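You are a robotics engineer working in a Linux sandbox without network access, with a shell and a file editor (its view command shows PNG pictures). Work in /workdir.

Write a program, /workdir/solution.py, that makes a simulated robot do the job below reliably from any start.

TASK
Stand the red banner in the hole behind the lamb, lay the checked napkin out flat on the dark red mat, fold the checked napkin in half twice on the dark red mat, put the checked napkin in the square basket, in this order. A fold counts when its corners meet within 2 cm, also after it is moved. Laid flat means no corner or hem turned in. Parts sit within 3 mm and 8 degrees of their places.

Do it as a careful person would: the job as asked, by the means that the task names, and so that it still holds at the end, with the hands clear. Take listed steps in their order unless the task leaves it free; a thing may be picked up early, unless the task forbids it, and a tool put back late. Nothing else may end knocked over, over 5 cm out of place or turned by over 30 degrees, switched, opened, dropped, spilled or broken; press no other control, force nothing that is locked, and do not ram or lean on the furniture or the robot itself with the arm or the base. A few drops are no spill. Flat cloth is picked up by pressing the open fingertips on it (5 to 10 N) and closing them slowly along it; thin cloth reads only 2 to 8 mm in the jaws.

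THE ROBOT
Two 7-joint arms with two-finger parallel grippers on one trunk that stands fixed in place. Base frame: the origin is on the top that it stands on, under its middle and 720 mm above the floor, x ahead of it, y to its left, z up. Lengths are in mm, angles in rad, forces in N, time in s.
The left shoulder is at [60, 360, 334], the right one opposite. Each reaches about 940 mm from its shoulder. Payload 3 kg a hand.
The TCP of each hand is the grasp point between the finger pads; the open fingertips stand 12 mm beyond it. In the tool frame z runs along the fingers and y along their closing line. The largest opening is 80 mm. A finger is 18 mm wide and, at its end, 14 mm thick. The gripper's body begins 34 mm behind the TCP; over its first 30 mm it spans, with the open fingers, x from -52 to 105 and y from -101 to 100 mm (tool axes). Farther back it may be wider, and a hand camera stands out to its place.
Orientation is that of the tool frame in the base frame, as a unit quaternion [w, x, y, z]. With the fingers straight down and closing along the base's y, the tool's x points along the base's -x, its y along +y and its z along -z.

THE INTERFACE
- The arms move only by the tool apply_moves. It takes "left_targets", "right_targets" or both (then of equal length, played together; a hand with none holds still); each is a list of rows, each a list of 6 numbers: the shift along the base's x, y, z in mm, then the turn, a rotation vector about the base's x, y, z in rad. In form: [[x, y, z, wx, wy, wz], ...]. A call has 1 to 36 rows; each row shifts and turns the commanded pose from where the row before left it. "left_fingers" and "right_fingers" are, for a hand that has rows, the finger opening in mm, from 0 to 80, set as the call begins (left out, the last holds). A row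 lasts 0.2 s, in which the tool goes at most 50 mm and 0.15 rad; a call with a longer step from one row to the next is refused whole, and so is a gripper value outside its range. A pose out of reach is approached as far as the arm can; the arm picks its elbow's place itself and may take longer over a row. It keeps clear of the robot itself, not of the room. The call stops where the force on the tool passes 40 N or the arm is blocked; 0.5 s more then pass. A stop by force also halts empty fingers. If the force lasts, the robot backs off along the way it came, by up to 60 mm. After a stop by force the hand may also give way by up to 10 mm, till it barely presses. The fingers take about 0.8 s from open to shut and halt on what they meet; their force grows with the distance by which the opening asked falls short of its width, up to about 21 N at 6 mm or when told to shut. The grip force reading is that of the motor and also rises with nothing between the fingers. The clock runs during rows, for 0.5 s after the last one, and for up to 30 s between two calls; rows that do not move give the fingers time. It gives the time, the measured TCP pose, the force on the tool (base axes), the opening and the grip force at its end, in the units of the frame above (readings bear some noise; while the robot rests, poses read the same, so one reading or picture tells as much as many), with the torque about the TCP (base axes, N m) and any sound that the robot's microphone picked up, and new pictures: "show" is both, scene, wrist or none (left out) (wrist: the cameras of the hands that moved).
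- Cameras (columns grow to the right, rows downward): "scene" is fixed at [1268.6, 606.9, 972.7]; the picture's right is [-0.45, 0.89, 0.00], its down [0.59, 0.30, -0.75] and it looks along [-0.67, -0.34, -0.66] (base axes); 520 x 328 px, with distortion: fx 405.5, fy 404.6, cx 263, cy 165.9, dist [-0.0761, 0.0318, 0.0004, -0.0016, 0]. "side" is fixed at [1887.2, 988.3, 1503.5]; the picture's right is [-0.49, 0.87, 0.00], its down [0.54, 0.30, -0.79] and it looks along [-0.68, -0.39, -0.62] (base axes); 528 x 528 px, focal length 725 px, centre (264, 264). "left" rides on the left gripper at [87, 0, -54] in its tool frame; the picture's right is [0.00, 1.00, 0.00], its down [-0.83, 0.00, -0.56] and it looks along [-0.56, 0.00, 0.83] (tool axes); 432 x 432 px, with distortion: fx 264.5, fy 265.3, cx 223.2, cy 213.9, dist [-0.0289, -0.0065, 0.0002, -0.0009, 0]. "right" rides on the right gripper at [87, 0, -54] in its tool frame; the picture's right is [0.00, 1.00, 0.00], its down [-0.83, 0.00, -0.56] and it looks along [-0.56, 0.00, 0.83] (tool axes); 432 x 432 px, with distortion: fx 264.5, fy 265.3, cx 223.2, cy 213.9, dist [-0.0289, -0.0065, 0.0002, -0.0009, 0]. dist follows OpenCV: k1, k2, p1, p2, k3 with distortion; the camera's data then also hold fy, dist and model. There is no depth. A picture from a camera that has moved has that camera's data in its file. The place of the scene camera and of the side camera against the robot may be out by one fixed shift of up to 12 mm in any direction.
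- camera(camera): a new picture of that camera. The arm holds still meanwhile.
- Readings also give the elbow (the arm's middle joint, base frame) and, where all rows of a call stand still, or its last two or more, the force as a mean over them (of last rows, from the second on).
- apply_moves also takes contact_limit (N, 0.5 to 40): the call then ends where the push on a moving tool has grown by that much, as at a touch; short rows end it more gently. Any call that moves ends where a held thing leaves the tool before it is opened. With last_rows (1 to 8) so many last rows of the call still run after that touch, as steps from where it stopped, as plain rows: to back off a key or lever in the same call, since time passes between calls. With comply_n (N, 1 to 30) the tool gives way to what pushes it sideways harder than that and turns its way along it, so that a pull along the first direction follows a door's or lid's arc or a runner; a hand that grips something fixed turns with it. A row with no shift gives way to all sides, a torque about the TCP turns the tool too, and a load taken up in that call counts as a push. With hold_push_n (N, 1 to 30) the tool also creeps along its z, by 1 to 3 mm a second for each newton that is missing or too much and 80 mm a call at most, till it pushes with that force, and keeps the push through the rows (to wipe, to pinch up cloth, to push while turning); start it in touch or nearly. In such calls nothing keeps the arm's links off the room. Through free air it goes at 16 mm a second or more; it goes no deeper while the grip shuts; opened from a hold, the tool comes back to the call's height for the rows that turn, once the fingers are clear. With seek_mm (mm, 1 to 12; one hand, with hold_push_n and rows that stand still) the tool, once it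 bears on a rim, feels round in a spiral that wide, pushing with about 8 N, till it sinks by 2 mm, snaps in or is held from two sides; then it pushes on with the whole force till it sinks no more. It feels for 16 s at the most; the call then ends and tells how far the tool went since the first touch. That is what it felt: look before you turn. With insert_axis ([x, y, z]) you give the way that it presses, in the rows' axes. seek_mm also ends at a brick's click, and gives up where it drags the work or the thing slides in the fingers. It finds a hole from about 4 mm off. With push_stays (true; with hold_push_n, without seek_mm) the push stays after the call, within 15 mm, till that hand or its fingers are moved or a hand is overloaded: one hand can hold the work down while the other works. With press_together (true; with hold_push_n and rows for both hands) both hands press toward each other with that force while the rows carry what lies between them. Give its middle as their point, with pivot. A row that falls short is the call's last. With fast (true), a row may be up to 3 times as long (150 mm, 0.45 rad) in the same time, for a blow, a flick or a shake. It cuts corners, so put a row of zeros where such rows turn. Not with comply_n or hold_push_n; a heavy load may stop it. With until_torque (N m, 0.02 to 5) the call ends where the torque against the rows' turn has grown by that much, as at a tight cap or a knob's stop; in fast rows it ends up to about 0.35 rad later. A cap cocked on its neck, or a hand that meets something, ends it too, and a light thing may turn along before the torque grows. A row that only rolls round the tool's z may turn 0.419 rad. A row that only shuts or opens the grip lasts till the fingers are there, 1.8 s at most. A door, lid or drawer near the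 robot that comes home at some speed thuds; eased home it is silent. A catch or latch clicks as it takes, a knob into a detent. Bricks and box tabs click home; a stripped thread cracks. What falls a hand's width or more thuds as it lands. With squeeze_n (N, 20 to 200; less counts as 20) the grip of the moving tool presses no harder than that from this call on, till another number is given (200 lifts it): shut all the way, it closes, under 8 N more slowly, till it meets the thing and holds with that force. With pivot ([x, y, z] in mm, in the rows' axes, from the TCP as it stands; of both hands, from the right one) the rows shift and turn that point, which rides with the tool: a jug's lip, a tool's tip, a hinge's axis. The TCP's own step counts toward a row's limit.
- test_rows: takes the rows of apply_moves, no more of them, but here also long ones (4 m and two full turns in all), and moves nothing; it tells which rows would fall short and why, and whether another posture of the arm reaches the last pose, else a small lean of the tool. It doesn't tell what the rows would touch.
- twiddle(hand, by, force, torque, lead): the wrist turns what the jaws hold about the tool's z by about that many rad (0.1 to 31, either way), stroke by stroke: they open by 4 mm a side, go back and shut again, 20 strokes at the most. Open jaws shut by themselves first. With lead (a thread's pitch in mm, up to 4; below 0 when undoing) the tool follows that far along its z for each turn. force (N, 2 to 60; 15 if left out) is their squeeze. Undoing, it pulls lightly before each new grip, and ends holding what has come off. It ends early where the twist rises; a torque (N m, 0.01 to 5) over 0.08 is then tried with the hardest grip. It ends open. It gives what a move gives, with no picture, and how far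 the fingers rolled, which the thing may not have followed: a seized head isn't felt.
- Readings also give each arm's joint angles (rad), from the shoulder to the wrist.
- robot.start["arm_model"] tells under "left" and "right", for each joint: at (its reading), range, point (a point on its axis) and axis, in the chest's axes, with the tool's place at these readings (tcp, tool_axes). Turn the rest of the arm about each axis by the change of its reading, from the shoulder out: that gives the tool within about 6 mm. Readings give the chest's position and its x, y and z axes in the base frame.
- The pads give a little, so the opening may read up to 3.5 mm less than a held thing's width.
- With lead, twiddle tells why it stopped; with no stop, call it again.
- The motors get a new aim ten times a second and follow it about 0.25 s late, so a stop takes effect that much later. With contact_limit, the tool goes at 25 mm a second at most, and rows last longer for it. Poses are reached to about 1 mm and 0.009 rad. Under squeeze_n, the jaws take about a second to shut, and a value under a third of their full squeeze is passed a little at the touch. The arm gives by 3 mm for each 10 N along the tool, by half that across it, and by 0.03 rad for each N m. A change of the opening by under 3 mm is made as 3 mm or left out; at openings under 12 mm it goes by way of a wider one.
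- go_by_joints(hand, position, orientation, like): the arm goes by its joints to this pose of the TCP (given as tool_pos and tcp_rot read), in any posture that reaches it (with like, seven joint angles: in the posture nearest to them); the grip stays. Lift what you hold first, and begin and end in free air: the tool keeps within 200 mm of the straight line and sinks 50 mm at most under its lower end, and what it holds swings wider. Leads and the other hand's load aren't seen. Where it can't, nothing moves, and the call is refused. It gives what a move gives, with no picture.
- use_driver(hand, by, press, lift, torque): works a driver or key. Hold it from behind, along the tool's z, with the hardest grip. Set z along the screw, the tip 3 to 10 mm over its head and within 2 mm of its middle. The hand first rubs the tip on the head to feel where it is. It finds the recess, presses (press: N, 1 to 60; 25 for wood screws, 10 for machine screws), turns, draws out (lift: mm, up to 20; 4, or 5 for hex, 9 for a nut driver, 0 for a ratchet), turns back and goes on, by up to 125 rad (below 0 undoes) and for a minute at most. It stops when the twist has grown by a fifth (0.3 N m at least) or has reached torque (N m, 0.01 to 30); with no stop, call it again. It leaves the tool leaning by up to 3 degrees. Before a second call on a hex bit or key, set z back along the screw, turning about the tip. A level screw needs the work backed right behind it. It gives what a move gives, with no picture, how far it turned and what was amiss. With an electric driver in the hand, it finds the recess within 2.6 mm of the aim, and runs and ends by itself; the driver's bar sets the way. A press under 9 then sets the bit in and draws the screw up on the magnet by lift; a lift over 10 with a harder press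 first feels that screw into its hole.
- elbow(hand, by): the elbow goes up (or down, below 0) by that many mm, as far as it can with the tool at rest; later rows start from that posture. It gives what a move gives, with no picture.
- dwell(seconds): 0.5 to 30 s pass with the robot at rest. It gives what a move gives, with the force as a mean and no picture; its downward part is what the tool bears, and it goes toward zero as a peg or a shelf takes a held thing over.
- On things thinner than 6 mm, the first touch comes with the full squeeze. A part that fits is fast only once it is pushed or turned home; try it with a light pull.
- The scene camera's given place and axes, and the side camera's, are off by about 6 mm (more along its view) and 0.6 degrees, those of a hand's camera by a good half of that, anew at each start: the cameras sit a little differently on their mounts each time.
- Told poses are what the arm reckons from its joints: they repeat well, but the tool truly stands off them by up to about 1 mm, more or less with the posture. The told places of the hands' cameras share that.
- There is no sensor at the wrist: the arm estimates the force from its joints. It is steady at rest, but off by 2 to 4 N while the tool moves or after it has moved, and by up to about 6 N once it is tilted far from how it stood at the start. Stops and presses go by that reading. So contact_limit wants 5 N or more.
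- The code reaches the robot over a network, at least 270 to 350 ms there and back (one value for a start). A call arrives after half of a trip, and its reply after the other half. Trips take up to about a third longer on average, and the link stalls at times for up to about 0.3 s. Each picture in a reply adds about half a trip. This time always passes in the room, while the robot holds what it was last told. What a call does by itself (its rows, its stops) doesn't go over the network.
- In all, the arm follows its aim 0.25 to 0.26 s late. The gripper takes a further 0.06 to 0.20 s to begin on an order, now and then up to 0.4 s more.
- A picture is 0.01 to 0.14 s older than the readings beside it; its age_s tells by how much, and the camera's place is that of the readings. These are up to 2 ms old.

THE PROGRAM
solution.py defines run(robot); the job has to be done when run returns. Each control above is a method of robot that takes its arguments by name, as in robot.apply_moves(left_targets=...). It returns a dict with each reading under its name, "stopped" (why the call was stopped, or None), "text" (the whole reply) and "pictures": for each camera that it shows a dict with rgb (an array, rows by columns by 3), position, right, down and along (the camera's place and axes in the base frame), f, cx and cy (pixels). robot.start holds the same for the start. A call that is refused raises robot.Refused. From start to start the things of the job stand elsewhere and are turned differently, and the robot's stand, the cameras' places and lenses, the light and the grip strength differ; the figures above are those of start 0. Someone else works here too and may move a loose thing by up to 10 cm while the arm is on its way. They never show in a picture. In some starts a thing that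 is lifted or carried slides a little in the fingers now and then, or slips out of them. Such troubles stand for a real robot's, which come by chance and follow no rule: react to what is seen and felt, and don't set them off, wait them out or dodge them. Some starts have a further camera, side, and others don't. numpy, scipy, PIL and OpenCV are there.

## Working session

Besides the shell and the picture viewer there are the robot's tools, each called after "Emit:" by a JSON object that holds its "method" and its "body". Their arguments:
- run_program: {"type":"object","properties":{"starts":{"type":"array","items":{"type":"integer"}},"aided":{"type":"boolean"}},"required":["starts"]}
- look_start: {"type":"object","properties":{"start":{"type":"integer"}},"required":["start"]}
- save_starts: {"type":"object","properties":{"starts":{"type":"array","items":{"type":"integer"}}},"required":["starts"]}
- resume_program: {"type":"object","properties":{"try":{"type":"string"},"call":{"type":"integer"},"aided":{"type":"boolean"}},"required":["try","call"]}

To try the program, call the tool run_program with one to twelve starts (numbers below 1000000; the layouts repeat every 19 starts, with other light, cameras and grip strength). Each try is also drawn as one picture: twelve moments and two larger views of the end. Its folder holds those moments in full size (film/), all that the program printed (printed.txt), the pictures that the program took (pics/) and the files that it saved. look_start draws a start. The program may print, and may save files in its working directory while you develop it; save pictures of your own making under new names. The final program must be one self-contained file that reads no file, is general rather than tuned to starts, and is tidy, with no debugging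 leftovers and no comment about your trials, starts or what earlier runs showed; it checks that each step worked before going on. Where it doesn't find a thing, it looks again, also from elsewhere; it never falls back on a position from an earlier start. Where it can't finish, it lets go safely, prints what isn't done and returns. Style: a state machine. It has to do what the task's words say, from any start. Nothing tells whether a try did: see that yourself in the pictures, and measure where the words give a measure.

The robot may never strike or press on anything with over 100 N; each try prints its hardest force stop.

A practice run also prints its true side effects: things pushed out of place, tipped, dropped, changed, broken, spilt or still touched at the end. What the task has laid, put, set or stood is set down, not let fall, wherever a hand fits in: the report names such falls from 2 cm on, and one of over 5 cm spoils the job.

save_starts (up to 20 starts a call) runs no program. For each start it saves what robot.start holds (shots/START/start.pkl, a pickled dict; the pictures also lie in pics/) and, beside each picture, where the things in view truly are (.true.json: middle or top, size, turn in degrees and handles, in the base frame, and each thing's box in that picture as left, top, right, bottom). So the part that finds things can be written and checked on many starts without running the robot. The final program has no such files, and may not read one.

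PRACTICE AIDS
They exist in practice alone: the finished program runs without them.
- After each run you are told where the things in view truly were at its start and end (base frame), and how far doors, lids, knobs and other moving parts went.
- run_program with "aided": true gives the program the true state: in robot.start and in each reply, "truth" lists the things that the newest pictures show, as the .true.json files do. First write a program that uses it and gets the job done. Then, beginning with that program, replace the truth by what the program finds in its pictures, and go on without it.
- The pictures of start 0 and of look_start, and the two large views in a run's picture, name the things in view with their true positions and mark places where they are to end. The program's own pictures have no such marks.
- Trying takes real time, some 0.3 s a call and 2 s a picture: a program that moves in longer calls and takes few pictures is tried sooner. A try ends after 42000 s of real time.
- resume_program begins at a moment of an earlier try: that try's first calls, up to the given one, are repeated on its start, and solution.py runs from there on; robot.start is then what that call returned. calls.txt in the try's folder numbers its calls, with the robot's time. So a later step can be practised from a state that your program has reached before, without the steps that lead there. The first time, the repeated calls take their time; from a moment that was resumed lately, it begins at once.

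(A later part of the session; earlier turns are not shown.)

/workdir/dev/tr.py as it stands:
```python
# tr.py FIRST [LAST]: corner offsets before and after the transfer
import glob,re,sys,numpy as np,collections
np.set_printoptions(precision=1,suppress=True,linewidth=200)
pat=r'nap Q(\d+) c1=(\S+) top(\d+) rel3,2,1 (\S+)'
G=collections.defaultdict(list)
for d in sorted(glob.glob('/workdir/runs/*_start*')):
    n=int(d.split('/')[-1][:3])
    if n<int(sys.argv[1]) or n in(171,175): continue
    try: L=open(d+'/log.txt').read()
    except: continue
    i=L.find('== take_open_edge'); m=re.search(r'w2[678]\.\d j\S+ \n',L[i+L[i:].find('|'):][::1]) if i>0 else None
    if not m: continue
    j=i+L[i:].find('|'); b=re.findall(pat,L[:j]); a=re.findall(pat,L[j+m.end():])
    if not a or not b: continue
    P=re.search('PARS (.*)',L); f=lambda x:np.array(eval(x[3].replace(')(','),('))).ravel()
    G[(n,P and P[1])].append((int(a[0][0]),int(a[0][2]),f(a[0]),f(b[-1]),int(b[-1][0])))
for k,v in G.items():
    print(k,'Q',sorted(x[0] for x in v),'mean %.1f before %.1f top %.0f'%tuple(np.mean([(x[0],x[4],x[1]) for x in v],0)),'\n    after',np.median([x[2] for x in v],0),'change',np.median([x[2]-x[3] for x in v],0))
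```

Emit:
{"method": "run_program", "body": {"starts": [362,363,364,365,366,367,368,369,370,371,372,373], "aided": true}}

```text
start 362: the program ran to its end; ended at 128 s after 42 calls; force stops 0; side effects: none; picture: runs/179_start362/film.png
truly, at the start (base frame, mm): plaster lamb middle [292.0, 217.0, 40.0], turned 162.0 degrees; easter banner middle [437.0, 200.0, 73.0], turned -83.0 degrees; checked napkin middle [599.0, 322.0, 11.0], its own corners [[504.0, 440.0, 1.0], [507.0, 224.0, 1.0], [690.0, 192.0, 1.0], [683.0, 427.0, 1.0]], 48% lying open; dark red mat top [414.0, -150.0, 4.0], turned -90.0 degrees; square basket top [361.0, 413.0, 5.0], turned -90.0 degrees; square basket middle [361.0, 413.0, 15.0], turned -90.0 degrees; banner block middle [433.0, 227.0, 12.0], turned -83.0 degrees; dark red mat middle [414.0, -150.0, 2.0], turned -90.0 degrees; white egg middle [546.0, 742.0, 71.0], turned 0.0 degrees; dye bowl middle [290.0, 750.0, 80.0], turned 0.0 degrees; white egg middle [494.0, 794.0, 71.0], turned 0.0 degrees
truly, at the end (base frame, mm): plaster lamb middle [291.0, 217.0, 40.0], turned 162.0 degrees; easter banner middle [358.0, 192.0, 71.0], turned -25.0 degrees; checked napkin middle [443.0, -114.0, 9.0], its own corners [[547.0, 60.0, 5.0], [464.0, -16.0, 5.0], [388.0, -282.0, 5.0], [580.0, -172.0, 5.0]], 63% lying open; dark red mat top [414.0, -150.0, 4.0], turned -90.0 degrees; square basket top [361.0, 413.0, 5.0], turned -90.0 degrees; dark red mat middle [414.0, -150.0, 2.0], turned -90.0 degrees; small t-shirt middle [369.0, -584.0, 52.0], its own corners (two of the hem, then the upper outer ends) [[479.0, -559.0, 55.0], [476.0, -634.0, 49.0], [397.0, -651.0, 51.0], [400.0, -521.0, 52.0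]], the middle of its top edge [480.0, -582.0, 51.0], 29% lying open; folded t-shirt middle [376.0, -582.0, 31.0], turned -89.0 degrees; folded t-shirt middle [387.0, -589.0, 10.0], turned -91.0 degrees; banner block middle [434.0, 227.0, 12.0], turned -83.0 degrees
fetch_napkin: the left hand holds no cloth
seek plan [0.48] fetc [0.52] fetc [0.63] t=128 real 142

start 363: the program ran to its end; ended at 470 s after 146 calls; force stops 0; side effects: none; picture: runs/179_start363/film.png
truly, at the start (base frame, mm): plaster lamb middle [277.0, 204.0, 40.0], turned -178.0 degrees; easter banner middle [411.0, 214.0, 73.0], turned -78.0 degrees; checked napkin middle [599.0, 322.0, 11.0], its own corners [[504.0, 440.0, 1.0], [507.0, 224.0, 1.0], [690.0, 192.0, 1.0], [683.0, 427.0, 1.0]], 48% lying open; dark red mat top [414.0, -145.0, 4.0], turned -89.0 degrees; square basket top [361.0, 413.0, 5.0], turned -90.0 degrees; square basket middle [361.0, 413.0, 15.0], turned -90.0 degrees; dark red mat middle [414.0, -145.0, 2.0], turned -89.0 degrees; banner block middle [406.0, 241.0, 12.0], turned -78.0 degrees; white egg middle [546.0, 742.0, 71.0], turned 0.0 degrees; white egg middle [494.0, 794.0, 71.0], turned 0.0 degrees; dye bowl middle [290.0, 750.0, 80.0], turned 0.0 degrees; boiled egg tray middle [520.0, 820.0, 50.0], turned 90.0 degrees; white egg middle [546.0, 846.0, 71.0], turned 0.0 degrees
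truly, at the end (base frame, mm): plaster lamb middle [277.0, 204.0, 40.0], turned -177.0 degrees; easter banner middle [346.0, 193.0, 71.0], turned -29.0 degrees; checked napkin middle [352.0, 403.0, 14.0], its own corners [[286.0, 340.0, 10.0], [291.0, 332.0, 28.0], [294.0, 333.0, 14.0], [292.0, 334.0, 13.0]], 25% lying open; dark red mat top [414.0, -145.0, 4.0], turned -89.0 degrees; square basket top [358.0, 412.0, 5.0], turned -90.0 degrees; small t-shirt middle [369.0, -584.0, 52.0], its own corners (two of the hem, then the upper outer ends) [[479.0, -559.0, 55.0], [476.0, -634.0, 49.0], [397.0, -651.0, 51.0], [400.0, -521.0, 52.0]], the middle of its top edge [480.0, -582.0, 51.0], 29% lying open; folded t-shirt middle [376.0, -582.0, 31.0], turned -89.0 degrees; banner block middle [405.0, 240.0, 12.0], turned -78.0 degrees; square basket middle [358.0, 412.0, 15.0], turned -90.0 degrees
The job is done.
seek plan [0.48] fetc [0.74] spre [0.99] smoo [1.00] fold [0.52/11,13] fold Ur [0.27/22(-1,-7,0)(-8,-18,2)(-2,-18,13)] nip_ [0.26/13 g9] brin lay_ [0.25/22 g9] [0.25/22] retu [0.25/20(-6,-6,3)(-7,-8,4)(-8,-5,18)] t=470 real 688

start 364: the program ran to its end; ended at 442 s after 137 calls; force stops 0; side effects: none; picture: runs/179_start364/film.png
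truly, at the start (base frame, mm): plaster lamb middle [225.0, 224.0, 40.0], turned 161.0 degrees; easter banner middle [430.0, 217.0, 73.0], turned -98.0 degrees; checked napkin middle [599.0, 322.0, 11.0], its own corners [[504.0, 440.0, 1.0], [507.0, 224.0, 1.0], [690.0, 192.0, 1.0], [683.0, 427.0, 1.0]], 48% lying open; dark red mat top [419.0, -157.0, 4.0], turned -89.0 degrees; square basket top [361.0, 413.0, 5.0], turned -90.0 degrees; square basket middle [361.0, 413.0, 15.0], turned -90.0 degrees; white egg middle [546.0, 742.0, 71.0], turned 0.0 degrees; white egg middle [494.0, 794.0, 71.0], turned 0.0 degrees; banner block middle [433.0, 244.0, 12.0], turned -98.0 degrees; dark red mat middle [419.0, -157.0, 2.0], turned -89.0 degrees; dye bowl middle [290.0, 750.0, 80.0], turned 0.0 degrees; boiled egg tray middle [520.0, 820.0, 50.0], turned 90.0 degrees; white egg middle [546.0, 846.0, 71.0], turned 0.0 degrees
truly, at the end (base frame, mm): plaster lamb middle [224.0, 225.0, 40.0], turned 162.0 degrees; easter banner middle [286.0, 191.0, 71.0], turned -45.0 degrees; checked napkin middle [355.0, 402.0, 10.0], its own corners [[283.0, 335.0, 14.0], [289.0, 332.0, 13.0], [292.0, 331.0, 9.0], [293.0, 331.0, 8.0]], 26% lying open; dark red mat top [419.0, -157.0, 4.0], turned -89.0 degrees; square basket top [361.0, 414.0, 5.0], turned -90.0 degrees; small t-shirt middle [369.0, -584.0, 52.0], its own corners (two of the hem, then the upper outer ends) [[479.0, -559.0, 55.0], [476.0, -634.0, 49.0], [397.0, -651.0, 51.0], [400.0, -521.0, 52.0]], the middle of its top edge [480.0, -582.0, 51.0], 29% lying open; folded t-shirt middle [376.0, -582.0, 31.0], turned -89.0 degrees; banner block middle [431.0, 243.0, 12.0], turned -97.0 degrees; folded t-shirt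 middle [387.0, -589.0, 10.0], turned -91.0 degrees; square basket middle [361.0, 414.0, 15.0], turned -90.0 degrees
The job is done.
seek plan [0.48] fetc [0.75] spre [1.00] fold [0.53/5,9] fold [0.28/22(-8,-13,0)(-11,-16,0)(-6,-21,2)] nip_ [0.26/9 g8] brin lay_ Ur [0.26/12 g7] [0.26/12] retu [0.26/12(-4,-10,-6)(-4,-9,-5)(-3,-6,-1)] t=442 real 680

start 365: the program ran to its end; ended at 485 s after 146 calls; force stops 0; side effects: none; picture: runs/179_start365/film.png
truly, at the start (base frame, mm): plaster lamb middle [275.0, 246.0, 40.0], turned 169.0 degrees; easter banner middle [432.0, 209.0, 73.0], turned -103.0 degrees; checked napkin middle [599.0, 322.0, 11.0], its own corners [[504.0, 440.0, 1.0], [507.0, 224.0, 1.0], [690.0, 192.0, 1.0], [683.0, 427.0, 1.0]], 48% lying open; dark red mat top [438.0, -153.0, 4.0], turned -91.0 degrees; square basket top [361.0, 413.0, 5.0], turned -90.0 degrees; banner block middle [438.0, 236.0, 12.0], turned -103.0 degrees; dark red mat middle [438.0, -153.0, 2.0], turned -91.0 degrees; square basket middle [361.0, 413.0, 15.0], turned -90.0 degrees; white egg middle [546.0, 742.0, 71.0], turned 0.0 degrees
truly, at the end (base frame, mm): plaster lamb middle [274.0, 247.0, 40.0], turned 169.0 degrees; easter banner middle [343.0, 228.0, 71.0], turned -23.0 degrees; checked napkin middle [342.0, 406.0, 13.0], its own corners [[287.0, 343.0, 14.0], [291.0, 329.0, 6.0], [293.0, 336.0, 6.0], [295.0, 340.0, 6.0]], 25% lying open; dark red mat top [438.0, -153.0, 4.0], turned -91.0 degrees; square basket top [362.0, 410.0, 5.0], turned -90.0 degrees; small t-shirt middle [369.0, -584.0, 52.0], its own corners (two of the hem, then the upper outer ends) [[479.0, -559.0, 55.0], [476.0, -634.0, 49.0], [397.0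, -651.0, 51.0], [400.0, -521.0, 52.0]], the middle of its top edge [480.0, -582.0, 51.0], 29% lying open; folded t-shirt middle [376.0, -582.0, 31.0], turned -89.0 degrees; banner block middle [436.0, 236.0, 12.0], turned -101.0 degrees; folded t-shirt middle [387.0, -589.0, 10.0], turned -91.0 degrees; square basket middle [362.0, 410.0, 15.0], turned -90.0 degrees; dark red mat middle [438.0, -153.0, 2.0], turned -91.0 degrees
The job is done.
seek plan [0.48] fetc [0.74] spre [1.00] smoo [1.00] fold [0.52/6,10] fold [0.29/29(-6,-7,0)(-19,-22,1)(-14,-20,2)] nip_ [0.28/11 g9] brin lay_ Ur [0.25/17 g8] [0.25/17] retu [0.25/17(-3,-8,-8)(-7,-6,-8)(-14,-4,-8)] t=485 real 736

start 366: the program ran to its end; ended at 455 s after 139 calls; force stops 0; side effects: none; picture: runs/179_start366/film.png
truly, at the start (base frame, mm): plaster lamb middle [269.0, 225.0, 40.0], turned 163.0 degrees; easter banner middle [439.0, 226.0, 73.0], turned -88.0 degrees; checked napkin middle [599.0, 322.0, 11.0], its own corners [[504.0, 440.0, 1.0], [507.0, 224.0, 1.0], [690.0, 192.0, 1.0], [683.0, 427.0, 1.0]], 48% lying open; dark red mat top [398.0, -149.0, 4.0], turned -90.0 degrees; square basket top [361.0, 413.0, 5.0], turned -90.0 degrees; square basket middle [361.0, 413.0, 15.0], turned -90.0 degrees; banner block middle [438.0, 254.0, 12.0], turned -88.0 degrees; white egg middle [546.0, 742.0, 71.0], turned 0.0 degrees; dark red mat middle [398.0, -149.0, 2.0], turned -90.0 degrees; white egg middle [494.0, 794.0, 71.0], turned 0.0 degrees; dye bowl middle [290.0, 750.0, 80.0], turned 0.0 degrees
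truly, at the end (base frame, mm): plaster lamb middle [269.0, 225.0, 40.0], turned 163.0 degrees; easter banner middle [335.0, 197.0, 71.0], turned -34.0 degrees; checked napkin middle [358.0, 395.0, 15.0], its own corners [[283.0, 351.0, 7.0], [278.0, 336.0, 21.0], [284.0, 347.0, 6.0], [288.0, 350.0, 6.0]], 23% lying open; dark red mat top [398.0, -149.0, 4.0], turned -90.0 degrees; square basket top [361.0, 415.0, 5.0], turned -90.0 degrees; small t-shirt middle [369.0, -584.0, 52.0], its own corners (two of the hem, then the upper outer ends) [[479.0, -559.0, 55.0], [476.0, -634.0, 49.0], [397.0, -651.0, 51.0], [400.0, -521.0, 52.0]], the middle of its top edge [480.0, -582.0, 51.0], 29% lying open; folded t-shirt middle [376.0, -582.0, 31.0], turned -89.0 degrees; banner block middle [438.0, 253.0, 12.0], turned -88.0 degrees; folded t-shirt middle [387.0, -589.0, 10.0], turned -91.0 degrees; square basket middle [361.0, 415.0, 15.0], turned -90.0 degrees
The job is done.
seek plan [0.48] fetc [0.75] spre [1.00] fold [0.53/8,10] fold Ur [0.27/18(-8,-16,0)(-14,-11,0)(-8,-15,2)] nip_ [0.26/17 g6] brin lay_ [0.23/24 g8] [0.23/24] retu [0.23/23(-1,-5,-1)(-4,-1,-1)(-15,5,14)] t=455 real 698

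start 367: the program ran to its end; ended at 460 s after 143 calls; force stops 0; side effects: none; picture: runs/179_start367/film.png
truly, at the start (base frame, mm): plaster lamb middle [268.0, 437.0, 40.0], turned 177.0 degrees; easter banner middle [476.0, 413.0, 73.0], turned -57.0 degrees; checked napkin middle [599.0, 522.0, 11.0], its own corners [[504.0, 640.0, 1.0], [507.0, 424.0, 1.0], [690.0, 392.0, 1.0], [683.0, 627.0, 1.0]], 48% lying open; dark red mat top [394.0, 46.0, 4.0], turned -91.0 degrees; square basket top [361.0, 613.0, 5.0], turned -90.0 degrees; dark red mat middle [394.0, 46.0, 2.0], turned -91.0 degrees; dye bowl middle [290.0, 950.0, 80.0], turned 0.0 degrees; square basket middle [361.0, 613.0, 15.0], turned -90.0 degrees
truly, at the end (base frame, mm): plaster lamb middle [269.0, 437.0, 40.0], turned 177.0 degrees; easter banner middle [340.0, 441.0, 71.0], turned 14.0 degrees; checked napkin middle [364.0, 592.0, 18.0], its own corners [[291.0, 545.0, 9.0], [296.0, 540.0, 7.0], [296.0, 544.0, 7.0], [293.0, 546.0, 10.0]], 21% lying open; dark red mat top [394.0, 46.0, 4.0], turned -91.0 degrees; square basket top [364.0, 615.0, 5.0], turned -91.0 degrees; small t-shirt middle [369.0, -384.0, 52.0], its own corners (two of the hem, then the upper outer ends) [[479.0, -361.0, 55.0], [476.0, -435.0, 49.0], [397.0, -451.0, 51.0], [400.0, -322.0, 52.0]], the middle of its top edge [480.0, -382.0, 49.0], 29% lying open; folded t-shirt middle [376.0, -382.0, 31.0], turned -89.0 degrees; folded t-shirt middle [387.0, -389.0, 10.0], turned -91.0 degrees; banner block middle [462.0, 435.0, 12.0], turned -57.0 degrees; dark red mat middle [394.0, 46.0, 2.0], turned -91.0 degrees
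The job is done.
seek plan Ul [0.48] fetc [0.74] spre [1.00] fold [0.52/4,8] fold Ul [0.27/21(-5,-9,1)(-8,-14,1)(-4,-20,4)] nip_ [0.26/9 g6] brin lay_ Ul [0.21/7 g4] [0.21/7] retu [0.21/7(1,-2,1)(-1,-5,-2)(-5,-5,-2)] t=460 real 762

start 368: the program ran to its end; ended at 521 s after 167 calls; force stops 0; side effects: none; picture: runs/179_start368/film.png
truly, at the start (base frame, mm): plaster lamb middle [273.0, 198.0, 40.0], turned 173.0 degrees; easter banner middle [403.0, 216.0, 73.0], turned -95.0 degrees; checked napkin middle [599.0, 322.0, 11.0], its own corners [[504.0, 440.0, 1.0], [507.0, 224.0, 1.0], [690.0, 192.0, 1.0], [683.0, 427.0, 1.0]], 48% lying open; dark red mat top [402.0, -154.0, 4.0], turned -90.0 degrees; square basket top [361.0, 413.0, 5.0], turned -90.0 degrees; square basket middle [361.0, 413.0, 15.0], turned -90.0 degrees; banner block middle [405.0, 243.0, 12.0], turned -95.0 degrees; white egg middle [546.0, 742.0, 71.0], turned 0.0 degrees; dark red mat middle [402.0, -154.0, 2.0], turned -90.0 degrees
truly, at the end (base frame, mm): plaster lamb middle [273.0, 198.0, 40.0], turned 173.0 degrees; easter banner middle [339.0, 175.0, 71.0], turned -40.0 degrees; checked napkin middle [355.0, 402.0, 13.0], its own corners [[295.0, 334.0, 9.0], [281.0, 333.0, 15.0], [295.0, 327.0, 11.0], [297.0, 334.0, 8.0]], 26% lying open; dark red mat top [402.0, -154.0, 4.0], turned -90.0 degrees; square basket top [363.0, 411.0, 5.0], turned -90.0 degrees; small t-shirt middle [369.0, -584.0, 52.0], its own corners (two of the hem, then the upper outer ends) [[479.0, -559.0, 55.0], [476.0, -634.0, 49.0], [397.0, -651.0, 51.0], [400.0, -521.0, 52.0]], the middle of its top edge [480.0, -582.0, 51.0], 29% lying open; folded t-shirt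 middle [376.0, -582.0, 31.0], turned -89.0 degrees; banner block middle [404.0, 243.0, 12.0], turned -95.0 degrees; folded t-shirt middle [387.0, -589.0, 10.0], turned -91.0 degrees; square basket middle [363.0, 411.0, 15.0], turned -90.0 degrees
bring_basket: stopped in row 25 (left hand): the held thing left the tool
return_basket: stopped in row 8 (left hand): the held thing left the tool
The job is done.
seek plan [0.48] fetc [0.73] spre [1.00] fold [0.53/8,15] fold [0.28/22(-4,-8,0)(-9,-15,2)(0,-16,16)] nip_ [0.26/19 g9] brin [0.26/19 g9] brin lay_ Ur [0.25/15 g16] nip_ [0.26/15 g9] [0.26/15] retu [0.26/18(-1,-2,-1)(-7,0,2)(-1,14,6)] retu [0.26/17(0,-2,-1)(-7,0,2)(-1,14,6)] t=521 real 754

start 369: the program ran to its end; ended at 577 s after 191 calls; force stops 0; side effects: none; picture: runs/179_start369/film.png
truly, at the start (base frame, mm): plaster lamb middle [288.0, 199.0, 40.0], turned 172.0 degrees; easter banner middle [464.0, 207.0, 73.0], turned -57.0 degrees; checked napkin middle [599.0, 322.0, 11.0], its own corners [[504.0, 440.0, 1.0], [507.0, 224.0, 1.0], [690.0, 192.0, 1.0], [683.0, 427.0, 1.0]], 48% lying open; dark red mat top [413.0, -155.0, 4.0], turned -89.0 degrees; square basket top [361.0, 413.0, 5.0], turned -90.0 degrees; square basket middle [361.0, 413.0, 15.0], turned -90.0 degrees; white egg middle [546.0, 742.0, 71.0], turned 0.0 degrees; dye bowl middle [290.0, 750.0, 80.0], turned 0.0 degrees; white egg middle [494.0, 794.0, 71.0], turned 0.0 degrees; dark red mat middle [413.0, -155.0, 2.0], turned -89.0 degrees; banner block middle [449.0, 230.0, 12.0], turned -57.0 degrees; boiled egg tray middle [520.0, 820.0, 50.0], turned 90.0 degrees; white egg middle [546.0, 846.0, 71.0], turned 0.0 degrees
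truly, at the end (base frame, mm): plaster lamb middle [288.0, 199.0, 40.0], turned 173.0 degrees; easter banner middle [357.0, 181.0, 71.0], turned -28.0 degrees; checked napkin middle [345.0, 388.0, 11.0], its own corners [[267.0, 334.0, 9.0], [268.0, 317.0, 10.0], [278.0, 323.0, 7.0], [277.0, 325.0, 6.0]], 26% lying open; dark red mat top [413.0, -155.0, 4.0], turned -89.0 degrees; square basket top [360.0, 412.0, 5.0], turned -90.0 degrees; small t-shirt middle [369.0, -584.0, 52.0], its own corners (two of the hem, then the upper outer ends) [[479.0, -559.0, 55.0], [476.0, -634.0, 49.0], [397.0, -651.0, 51.0], [400.0, -521.0, 52.0]], the middle of its top edge [480.0, -582.0, 51.0], 29% lying open; folded t-shirt middle [376.0, -582.0, 31.0], turned -89.0 degrees; banner block middle [450.0, 229.0, 12.0], turned -57.0 degrees; folded t-shirt middle [387.0, -589.0, 10.0], turned -91.0 degrees; square basket middle [360.0, 412.0, 15.0], turned -90.0 degrees
The job is done.
seek plan [0.48] fetc [0.75] spre Ul [0.98] smoo [1.00] fold [0.53/5,11] fold [0.27/28(-9,-12,0)(-18,-22,4)(-10,-20,8)] nip_ [0.27/13 g15] nip_ [0.26/11 g7] brin lay_ Ur [0.25/13 g11] nip_ [0.26/16 g16] nip_ Ul [0.26/15 g13] nip_ [0.26/18 g8] [0.26/18] retu [0.26/17(-9,-10,-3)(-11,-11,-2)(-17,-1,1)] t=577 real 889

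start 370: the program ran to its end; ended at 457 s after 141 calls; force stops 0; side effects: none; picture: runs/179_start370/film.png
truly, at the start (base frame, mm): plaster lamb middle [278.0, 445.0, 40.0], turned 171.0 degrees; easter banner middle [438.0, 410.0, 73.0], turned -93.0 degrees; checked napkin middle [599.0, 522.0, 11.0], its own corners [[504.0, 640.0, 1.0], [507.0, 424.0, 1.0], [690.0, 392.0, 1.0], [683.0, 627.0, 1.0]], 48% lying open; dark red mat top [394.0, 48.0, 4.0], turned -92.0 degrees; square basket top [361.0, 613.0, 5.0], turned -90.0 degrees; banner block middle [439.0, 437.0, 12.0], turned -93.0 degrees; dark red mat middle [394.0, 48.0, 2.0], turned -92.0 degrees; square basket middle [361.0, 613.0, 15.0], turned -90.0 degrees
truly, at the end (base frame, mm): plaster lamb middle [278.0, 445.0, 40.0], turned 171.0 degrees; easter banner middle [348.0, 448.0, 71.0], turned 19.0 degrees; checked napkin middle [362.0, 594.0, 14.0], its own corners [[286.0, 545.0, 14.0], [290.0, 535.0, 8.0], [292.0, 542.0, 6.0], [292.0, 544.0, 6.0]], 24% lying open; dark red mat top [394.0, 48.0, 4.0], turned -92.0 degrees; square basket top [361.0, 610.0, 5.0], turned -90.0 degrees; small t-shirt middle [369.0, -384.0, 52.0], its own corners (two of the hem, then the upper outer ends) [[479.0, -359.0, 55.0], [476.0, -435.0, 49.0], [397.0, -451.0, 51.0], [400.0, -322.0, 52.0]], the middle of its top edge [480.0, -382.0, 50.0], 29% lying open; folded t-shirt middle [376.0, -382.0, 31.0], turned -89.0 degrees; folded t-shirt middle [387.0, -389.0, 10.0], turned -91.0 degrees; banner block middle [440.0, 437.0, 12.0], turned -93.0 degrees; dark red mat middle [394.0, 48.0, 2.0], turned -92.0 degrees
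The job is done.
seek plan [0.48] fetc [0.75] spre [0.99] fold [0.52/5,8] fold Ul [0.26/19(-8,-12,0)(-12,-15,0)(-8,-15,2)] nip_ [0.25/9 g3] brin lay_ [0.24/13 g6] Ur Ul [0.24/13] retu [0.24/12(-1,-6,-8)(-3,-6,-8)(-10,-4,-6)] t=456 real 738

start 371: the program ran to its end; ended at 450 s after 138 calls; force stops 0; side effects: none; picture: runs/179_start371/film.png
truly, at the start (base frame, mm): plaster lamb middle [241.0, 214.0, 40.0], turned 162.0 degrees; easter banner middle [447.0, 212.0, 73.0], turned -98.0 degrees; checked napkin middle [599.0, 322.0, 11.0], its own corners [[504.0, 440.0, 1.0], [507.0, 224.0, 1.0], [690.0, 192.0, 1.0], [683.0, 427.0, 1.0]], 48% lying open; dark red mat top [405.0, -152.0, 4.0], turned -91.0 degrees; square basket top [361.0, 413.0, 5.0], turned -90.0 degrees; square basket middle [361.0, 413.0, 15.0], turned -90.0 degrees; banner block middle [451.0, 239.0, 12.0], turned -98.0 degrees; white egg middle [546.0, 742.0, 71.0], turned 0.0 degrees; dye bowl middle [290.0, 750.0, 80.0], turned 0.0 degrees; boiled egg tray middle [520.0, 820.0, 50.0], turned 90.0 degrees; dark red mat middle [405.0, -152.0, 2.0], turned -91.0 degrees; white egg middle [546.0, 846.0, 71.0], turned 0.0 degrees
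truly, at the end (base frame, mm): plaster lamb middle [241.0, 215.0, 40.0], turned 162.0 degrees; easter banner middle [307.0, 187.0, 71.0], turned -32.0 degrees; checked napkin middle [353.0, 389.0, 18.0], its own corners [[290.0, 345.0, 6.0], [296.0, 318.0, 6.0], [305.0, 325.0, 11.0], [301.0, 334.0, 6.0]], 21% lying open; dark red mat top [405.0, -152.0, 4.0], turned -91.0 degrees; square basket top [364.0, 412.0, 5.0], turned -90.0 degrees; small t-shirt middle [369.0, -584.0, 52.0], its own corners (two of the hem, then the upper outer ends) [[479.0, -559.0, 55.0], [476.0, -634.0, 49.0], [397.0, -651.0, 51.0], [400.0, -521.0, 52.0]], the middle of its top edge [480.0, -582.0, 51.0], 29% lying open; folded t-shirt middle [376.0, -582.0, 31.0], turned -89.0 degrees; banner block middle [452.0, 238.0, 12.0], turned -99.0 degrees; folded t-shirt middle [387.0, -589.0, 10.0], turned -91.0 degrees; square basket middle [364.0, 412.0, 15.0], turned -90.0 degrees
The job is done.
seek plan [0.48] fetc [0.75] spre [1.00] fold [0.52/5,9] fold [0.28/29(-11,-21,0)(-19,-22,1)(-13,-21,3)] nip_ [0.26/12 g6] brin lay_ Ur [0.22/27 g7] [0.22/27] retu [0.21/28(-11,-11,0)(-20,-15,5)(-27,-6,0)] t=450 real 697

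start 372: the program ran to its end; ended at 451 s after 139 calls; force stops 0; side effects: none; picture: runs/179_start372/film.png
truly, at the start (base frame, mm): plaster lamb middle [214.0, 226.0, 40.0], turned 154.0 degrees; easter banner middle [355.0, 222.0, 73.0], turned -94.0 degrees; checked napkin middle [599.0, 322.0, 11.0], its own corners [[504.0, 440.0, 1.0], [507.0, 224.0, 1.0], [690.0, 192.0, 1.0], [683.0, 427.0, 1.0]], 48% lying open; dark red mat top [414.0, -150.0, 4.0], turned -90.0 degrees; square basket top [361.0, 413.0, 5.0], turned -90.0 degrees; square basket middle [361.0, 413.0, 15.0], turned -90.0 degrees; dark red mat middle [414.0, -150.0, 2.0], turned -90.0 degrees; white egg middle [546.0, 742.0, 71.0], turned 0.0 degrees; banner block middle [357.0, 249.0, 12.0], turned -94.0 degrees; white egg middle [494.0, 794.0, 71.0], turned 0.0 degrees; dye bowl middle [290.0, 750.0, 80.0], turned 0.0 degrees; boiled egg tray middle [520.0, 820.0, 50.0], turned 90.0 degrees
truly, at the end (base frame, mm): plaster lamb middle [214.0, 226.0, 40.0], turned 154.0 degrees; easter banner middle [275.0, 189.0, 71.0], turned -41.0 degrees; checked napkin middle [361.0, 395.0, 16.0], its own corners [[285.0, 343.0, 11.0], [296.0, 333.0, 6.0], [296.0, 339.0, 6.0], [288.0, 340.0, 6.0]], 23% lying open; dark red mat top [414.0, -150.0, 4.0], turned -90.0 degrees; square basket top [362.0, 412.0, 5.0], turned -90.0 degrees; small t-shirt middle [369.0, -584.0, 52.0], its own corners (two of the hem, then the upper outer ends) [[479.0, -559.0, 55.0], [476.0, -634.0, 49.0], [397.0, -651.0, 51.0], [400.0, -521.0, 52.0]], the middle of its top edge [480.0, -582.0, 51.0], 29% lying open; folded t-shirt middle [376.0, -582.0, 31.0], turned -89.0 degrees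; folded t-shirt middle [387.0, -589.0, 10.0], turned -91.0 degrees; banner block middle [357.0, 249.0, 12.0], turned -94.0 degrees; square basket middle [362.0, 412.0, 15.0], turned -90.0 degrees
The job is done.
seek plan Ul [0.48] fetc [0.74] spre [1.00] fold [0.52/6,10] fold [0.27/22(-6,-9,0)(-10,-20,1)(-6,-17,3)] nip_ [0.26/13 g6] brin lay_ Ur [0.23/15 g6] [0.23/15] retu [0.23/16(-3,-3,-5)(-4,-11,-5)(-10,-11,-5)] t=451 real 688

start 373: the program ran to its end; ended at 509 s after 168 calls; force stops 0; side effects: none; picture: runs/179_start373/film.png
truly, at the start (base frame, mm): plaster lamb middle [257.0, 237.0, 40.0], turned 166.0 degrees; easter banner middle [459.0, 201.0, 73.0], turned -88.0 degrees; checked napkin middle [599.0, 322.0, 11.0], its own corners [[504.0, 440.0, 1.0], [507.0, 224.0, 1.0], [690.0, 192.0, 1.0], [683.0, 427.0, 1.0]], 48% lying open; dark red mat top [417.0, -155.0, 4.0], turned -90.0 degrees; square basket top [361.0, 413.0, 5.0], turned -90.0 degrees; banner block middle [457.0, 228.0, 12.0], turned -87.0 degrees; dark red mat middle [417.0, -155.0, 2.0], turned -90.0 degrees; square basket middle [361.0, 413.0, 15.0], turned -90.0 degrees; white egg middle [546.0, 742.0, 71.0], turned 0.0 degrees; dye bowl middle [290.0, 750.0, 80.0], turned 0.0 degrees; white egg middle [494.0, 794.0, 71.0], turned 0.0 degrees; boiled egg tray middle [520.0, 820.0, 50.0], turned 90.0 degrees
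truly, at the end (base frame, mm): plaster lamb middle [256.0, 238.0, 40.0], turned 166.0 degrees; easter banner middle [325.0, 215.0, 71.0], turned -29.0 degrees; checked napkin middle [348.0, 386.0, 14.0], its own corners [[269.0, 335.0, 10.0], [272.0, 329.0, 10.0], [279.0, 321.0, 7.0], [277.0, 326.0, 6.0]], 24% lying open; dark red mat top [417.0, -155.0, 4.0], turned -90.0 degrees; square basket top [362.0, 411.0, 5.0], turned -90.0 degrees; small t-shirt middle [369.0, -584.0, 52.0], its own corners (two of the hem, then the upper outer ends) [[479.0, -559.0, 55.0], [476.0, -634.0, 49.0], [397.0, -651.0, 51.0], [400.0, -521.0, 52.0]], the middle of its top edge [480.0, -582.0, 51.0], 29% lying open; banner block middle [459.0, 228.0, 12.0], turned -88.0 degrees; folded t-shirt middle [376.0, -582.0, 31.0], turned -89.0 degrees; folded t-shirt middle [387.0, -589.0, 10.0], turned -91.0 degrees; square basket middle [362.0, 411.0, 15.0], turned -90.0 degrees
The job is done.
seek plan [0.48] fetc [0.75] spre [1.00] fold [0.53/4,9] fold Ur [0.27/27(-10,-16,0)(-18,-20,0)(-13,-23,1)] nip_ [0.26/10 g7] brin lay_ [0.22/15 g13] nip_ [0.24/19 g20] nip_ [0.25/20 g17] nip_ [0.24/18 g18] Ul [0.24/18] retu Ul [0.24/17(-9,-8,-4)(-14,-10,-3)(-6,-3,0)] t=509 real 763
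```

```bash
cd /workdir; python3 dev/tr.py 179
```

```text
(179, None) Q [7, 12, 13, 13, 14, 14, 15, 17, 21, 23, 27] mean 16.0 before 11.7 top 42 
    after [-2. -7. -2. -5. -8. -1. -8. -6. -1.] change [-1. -2.  0. -1. -2. -3. -3.  0. -4.]
```

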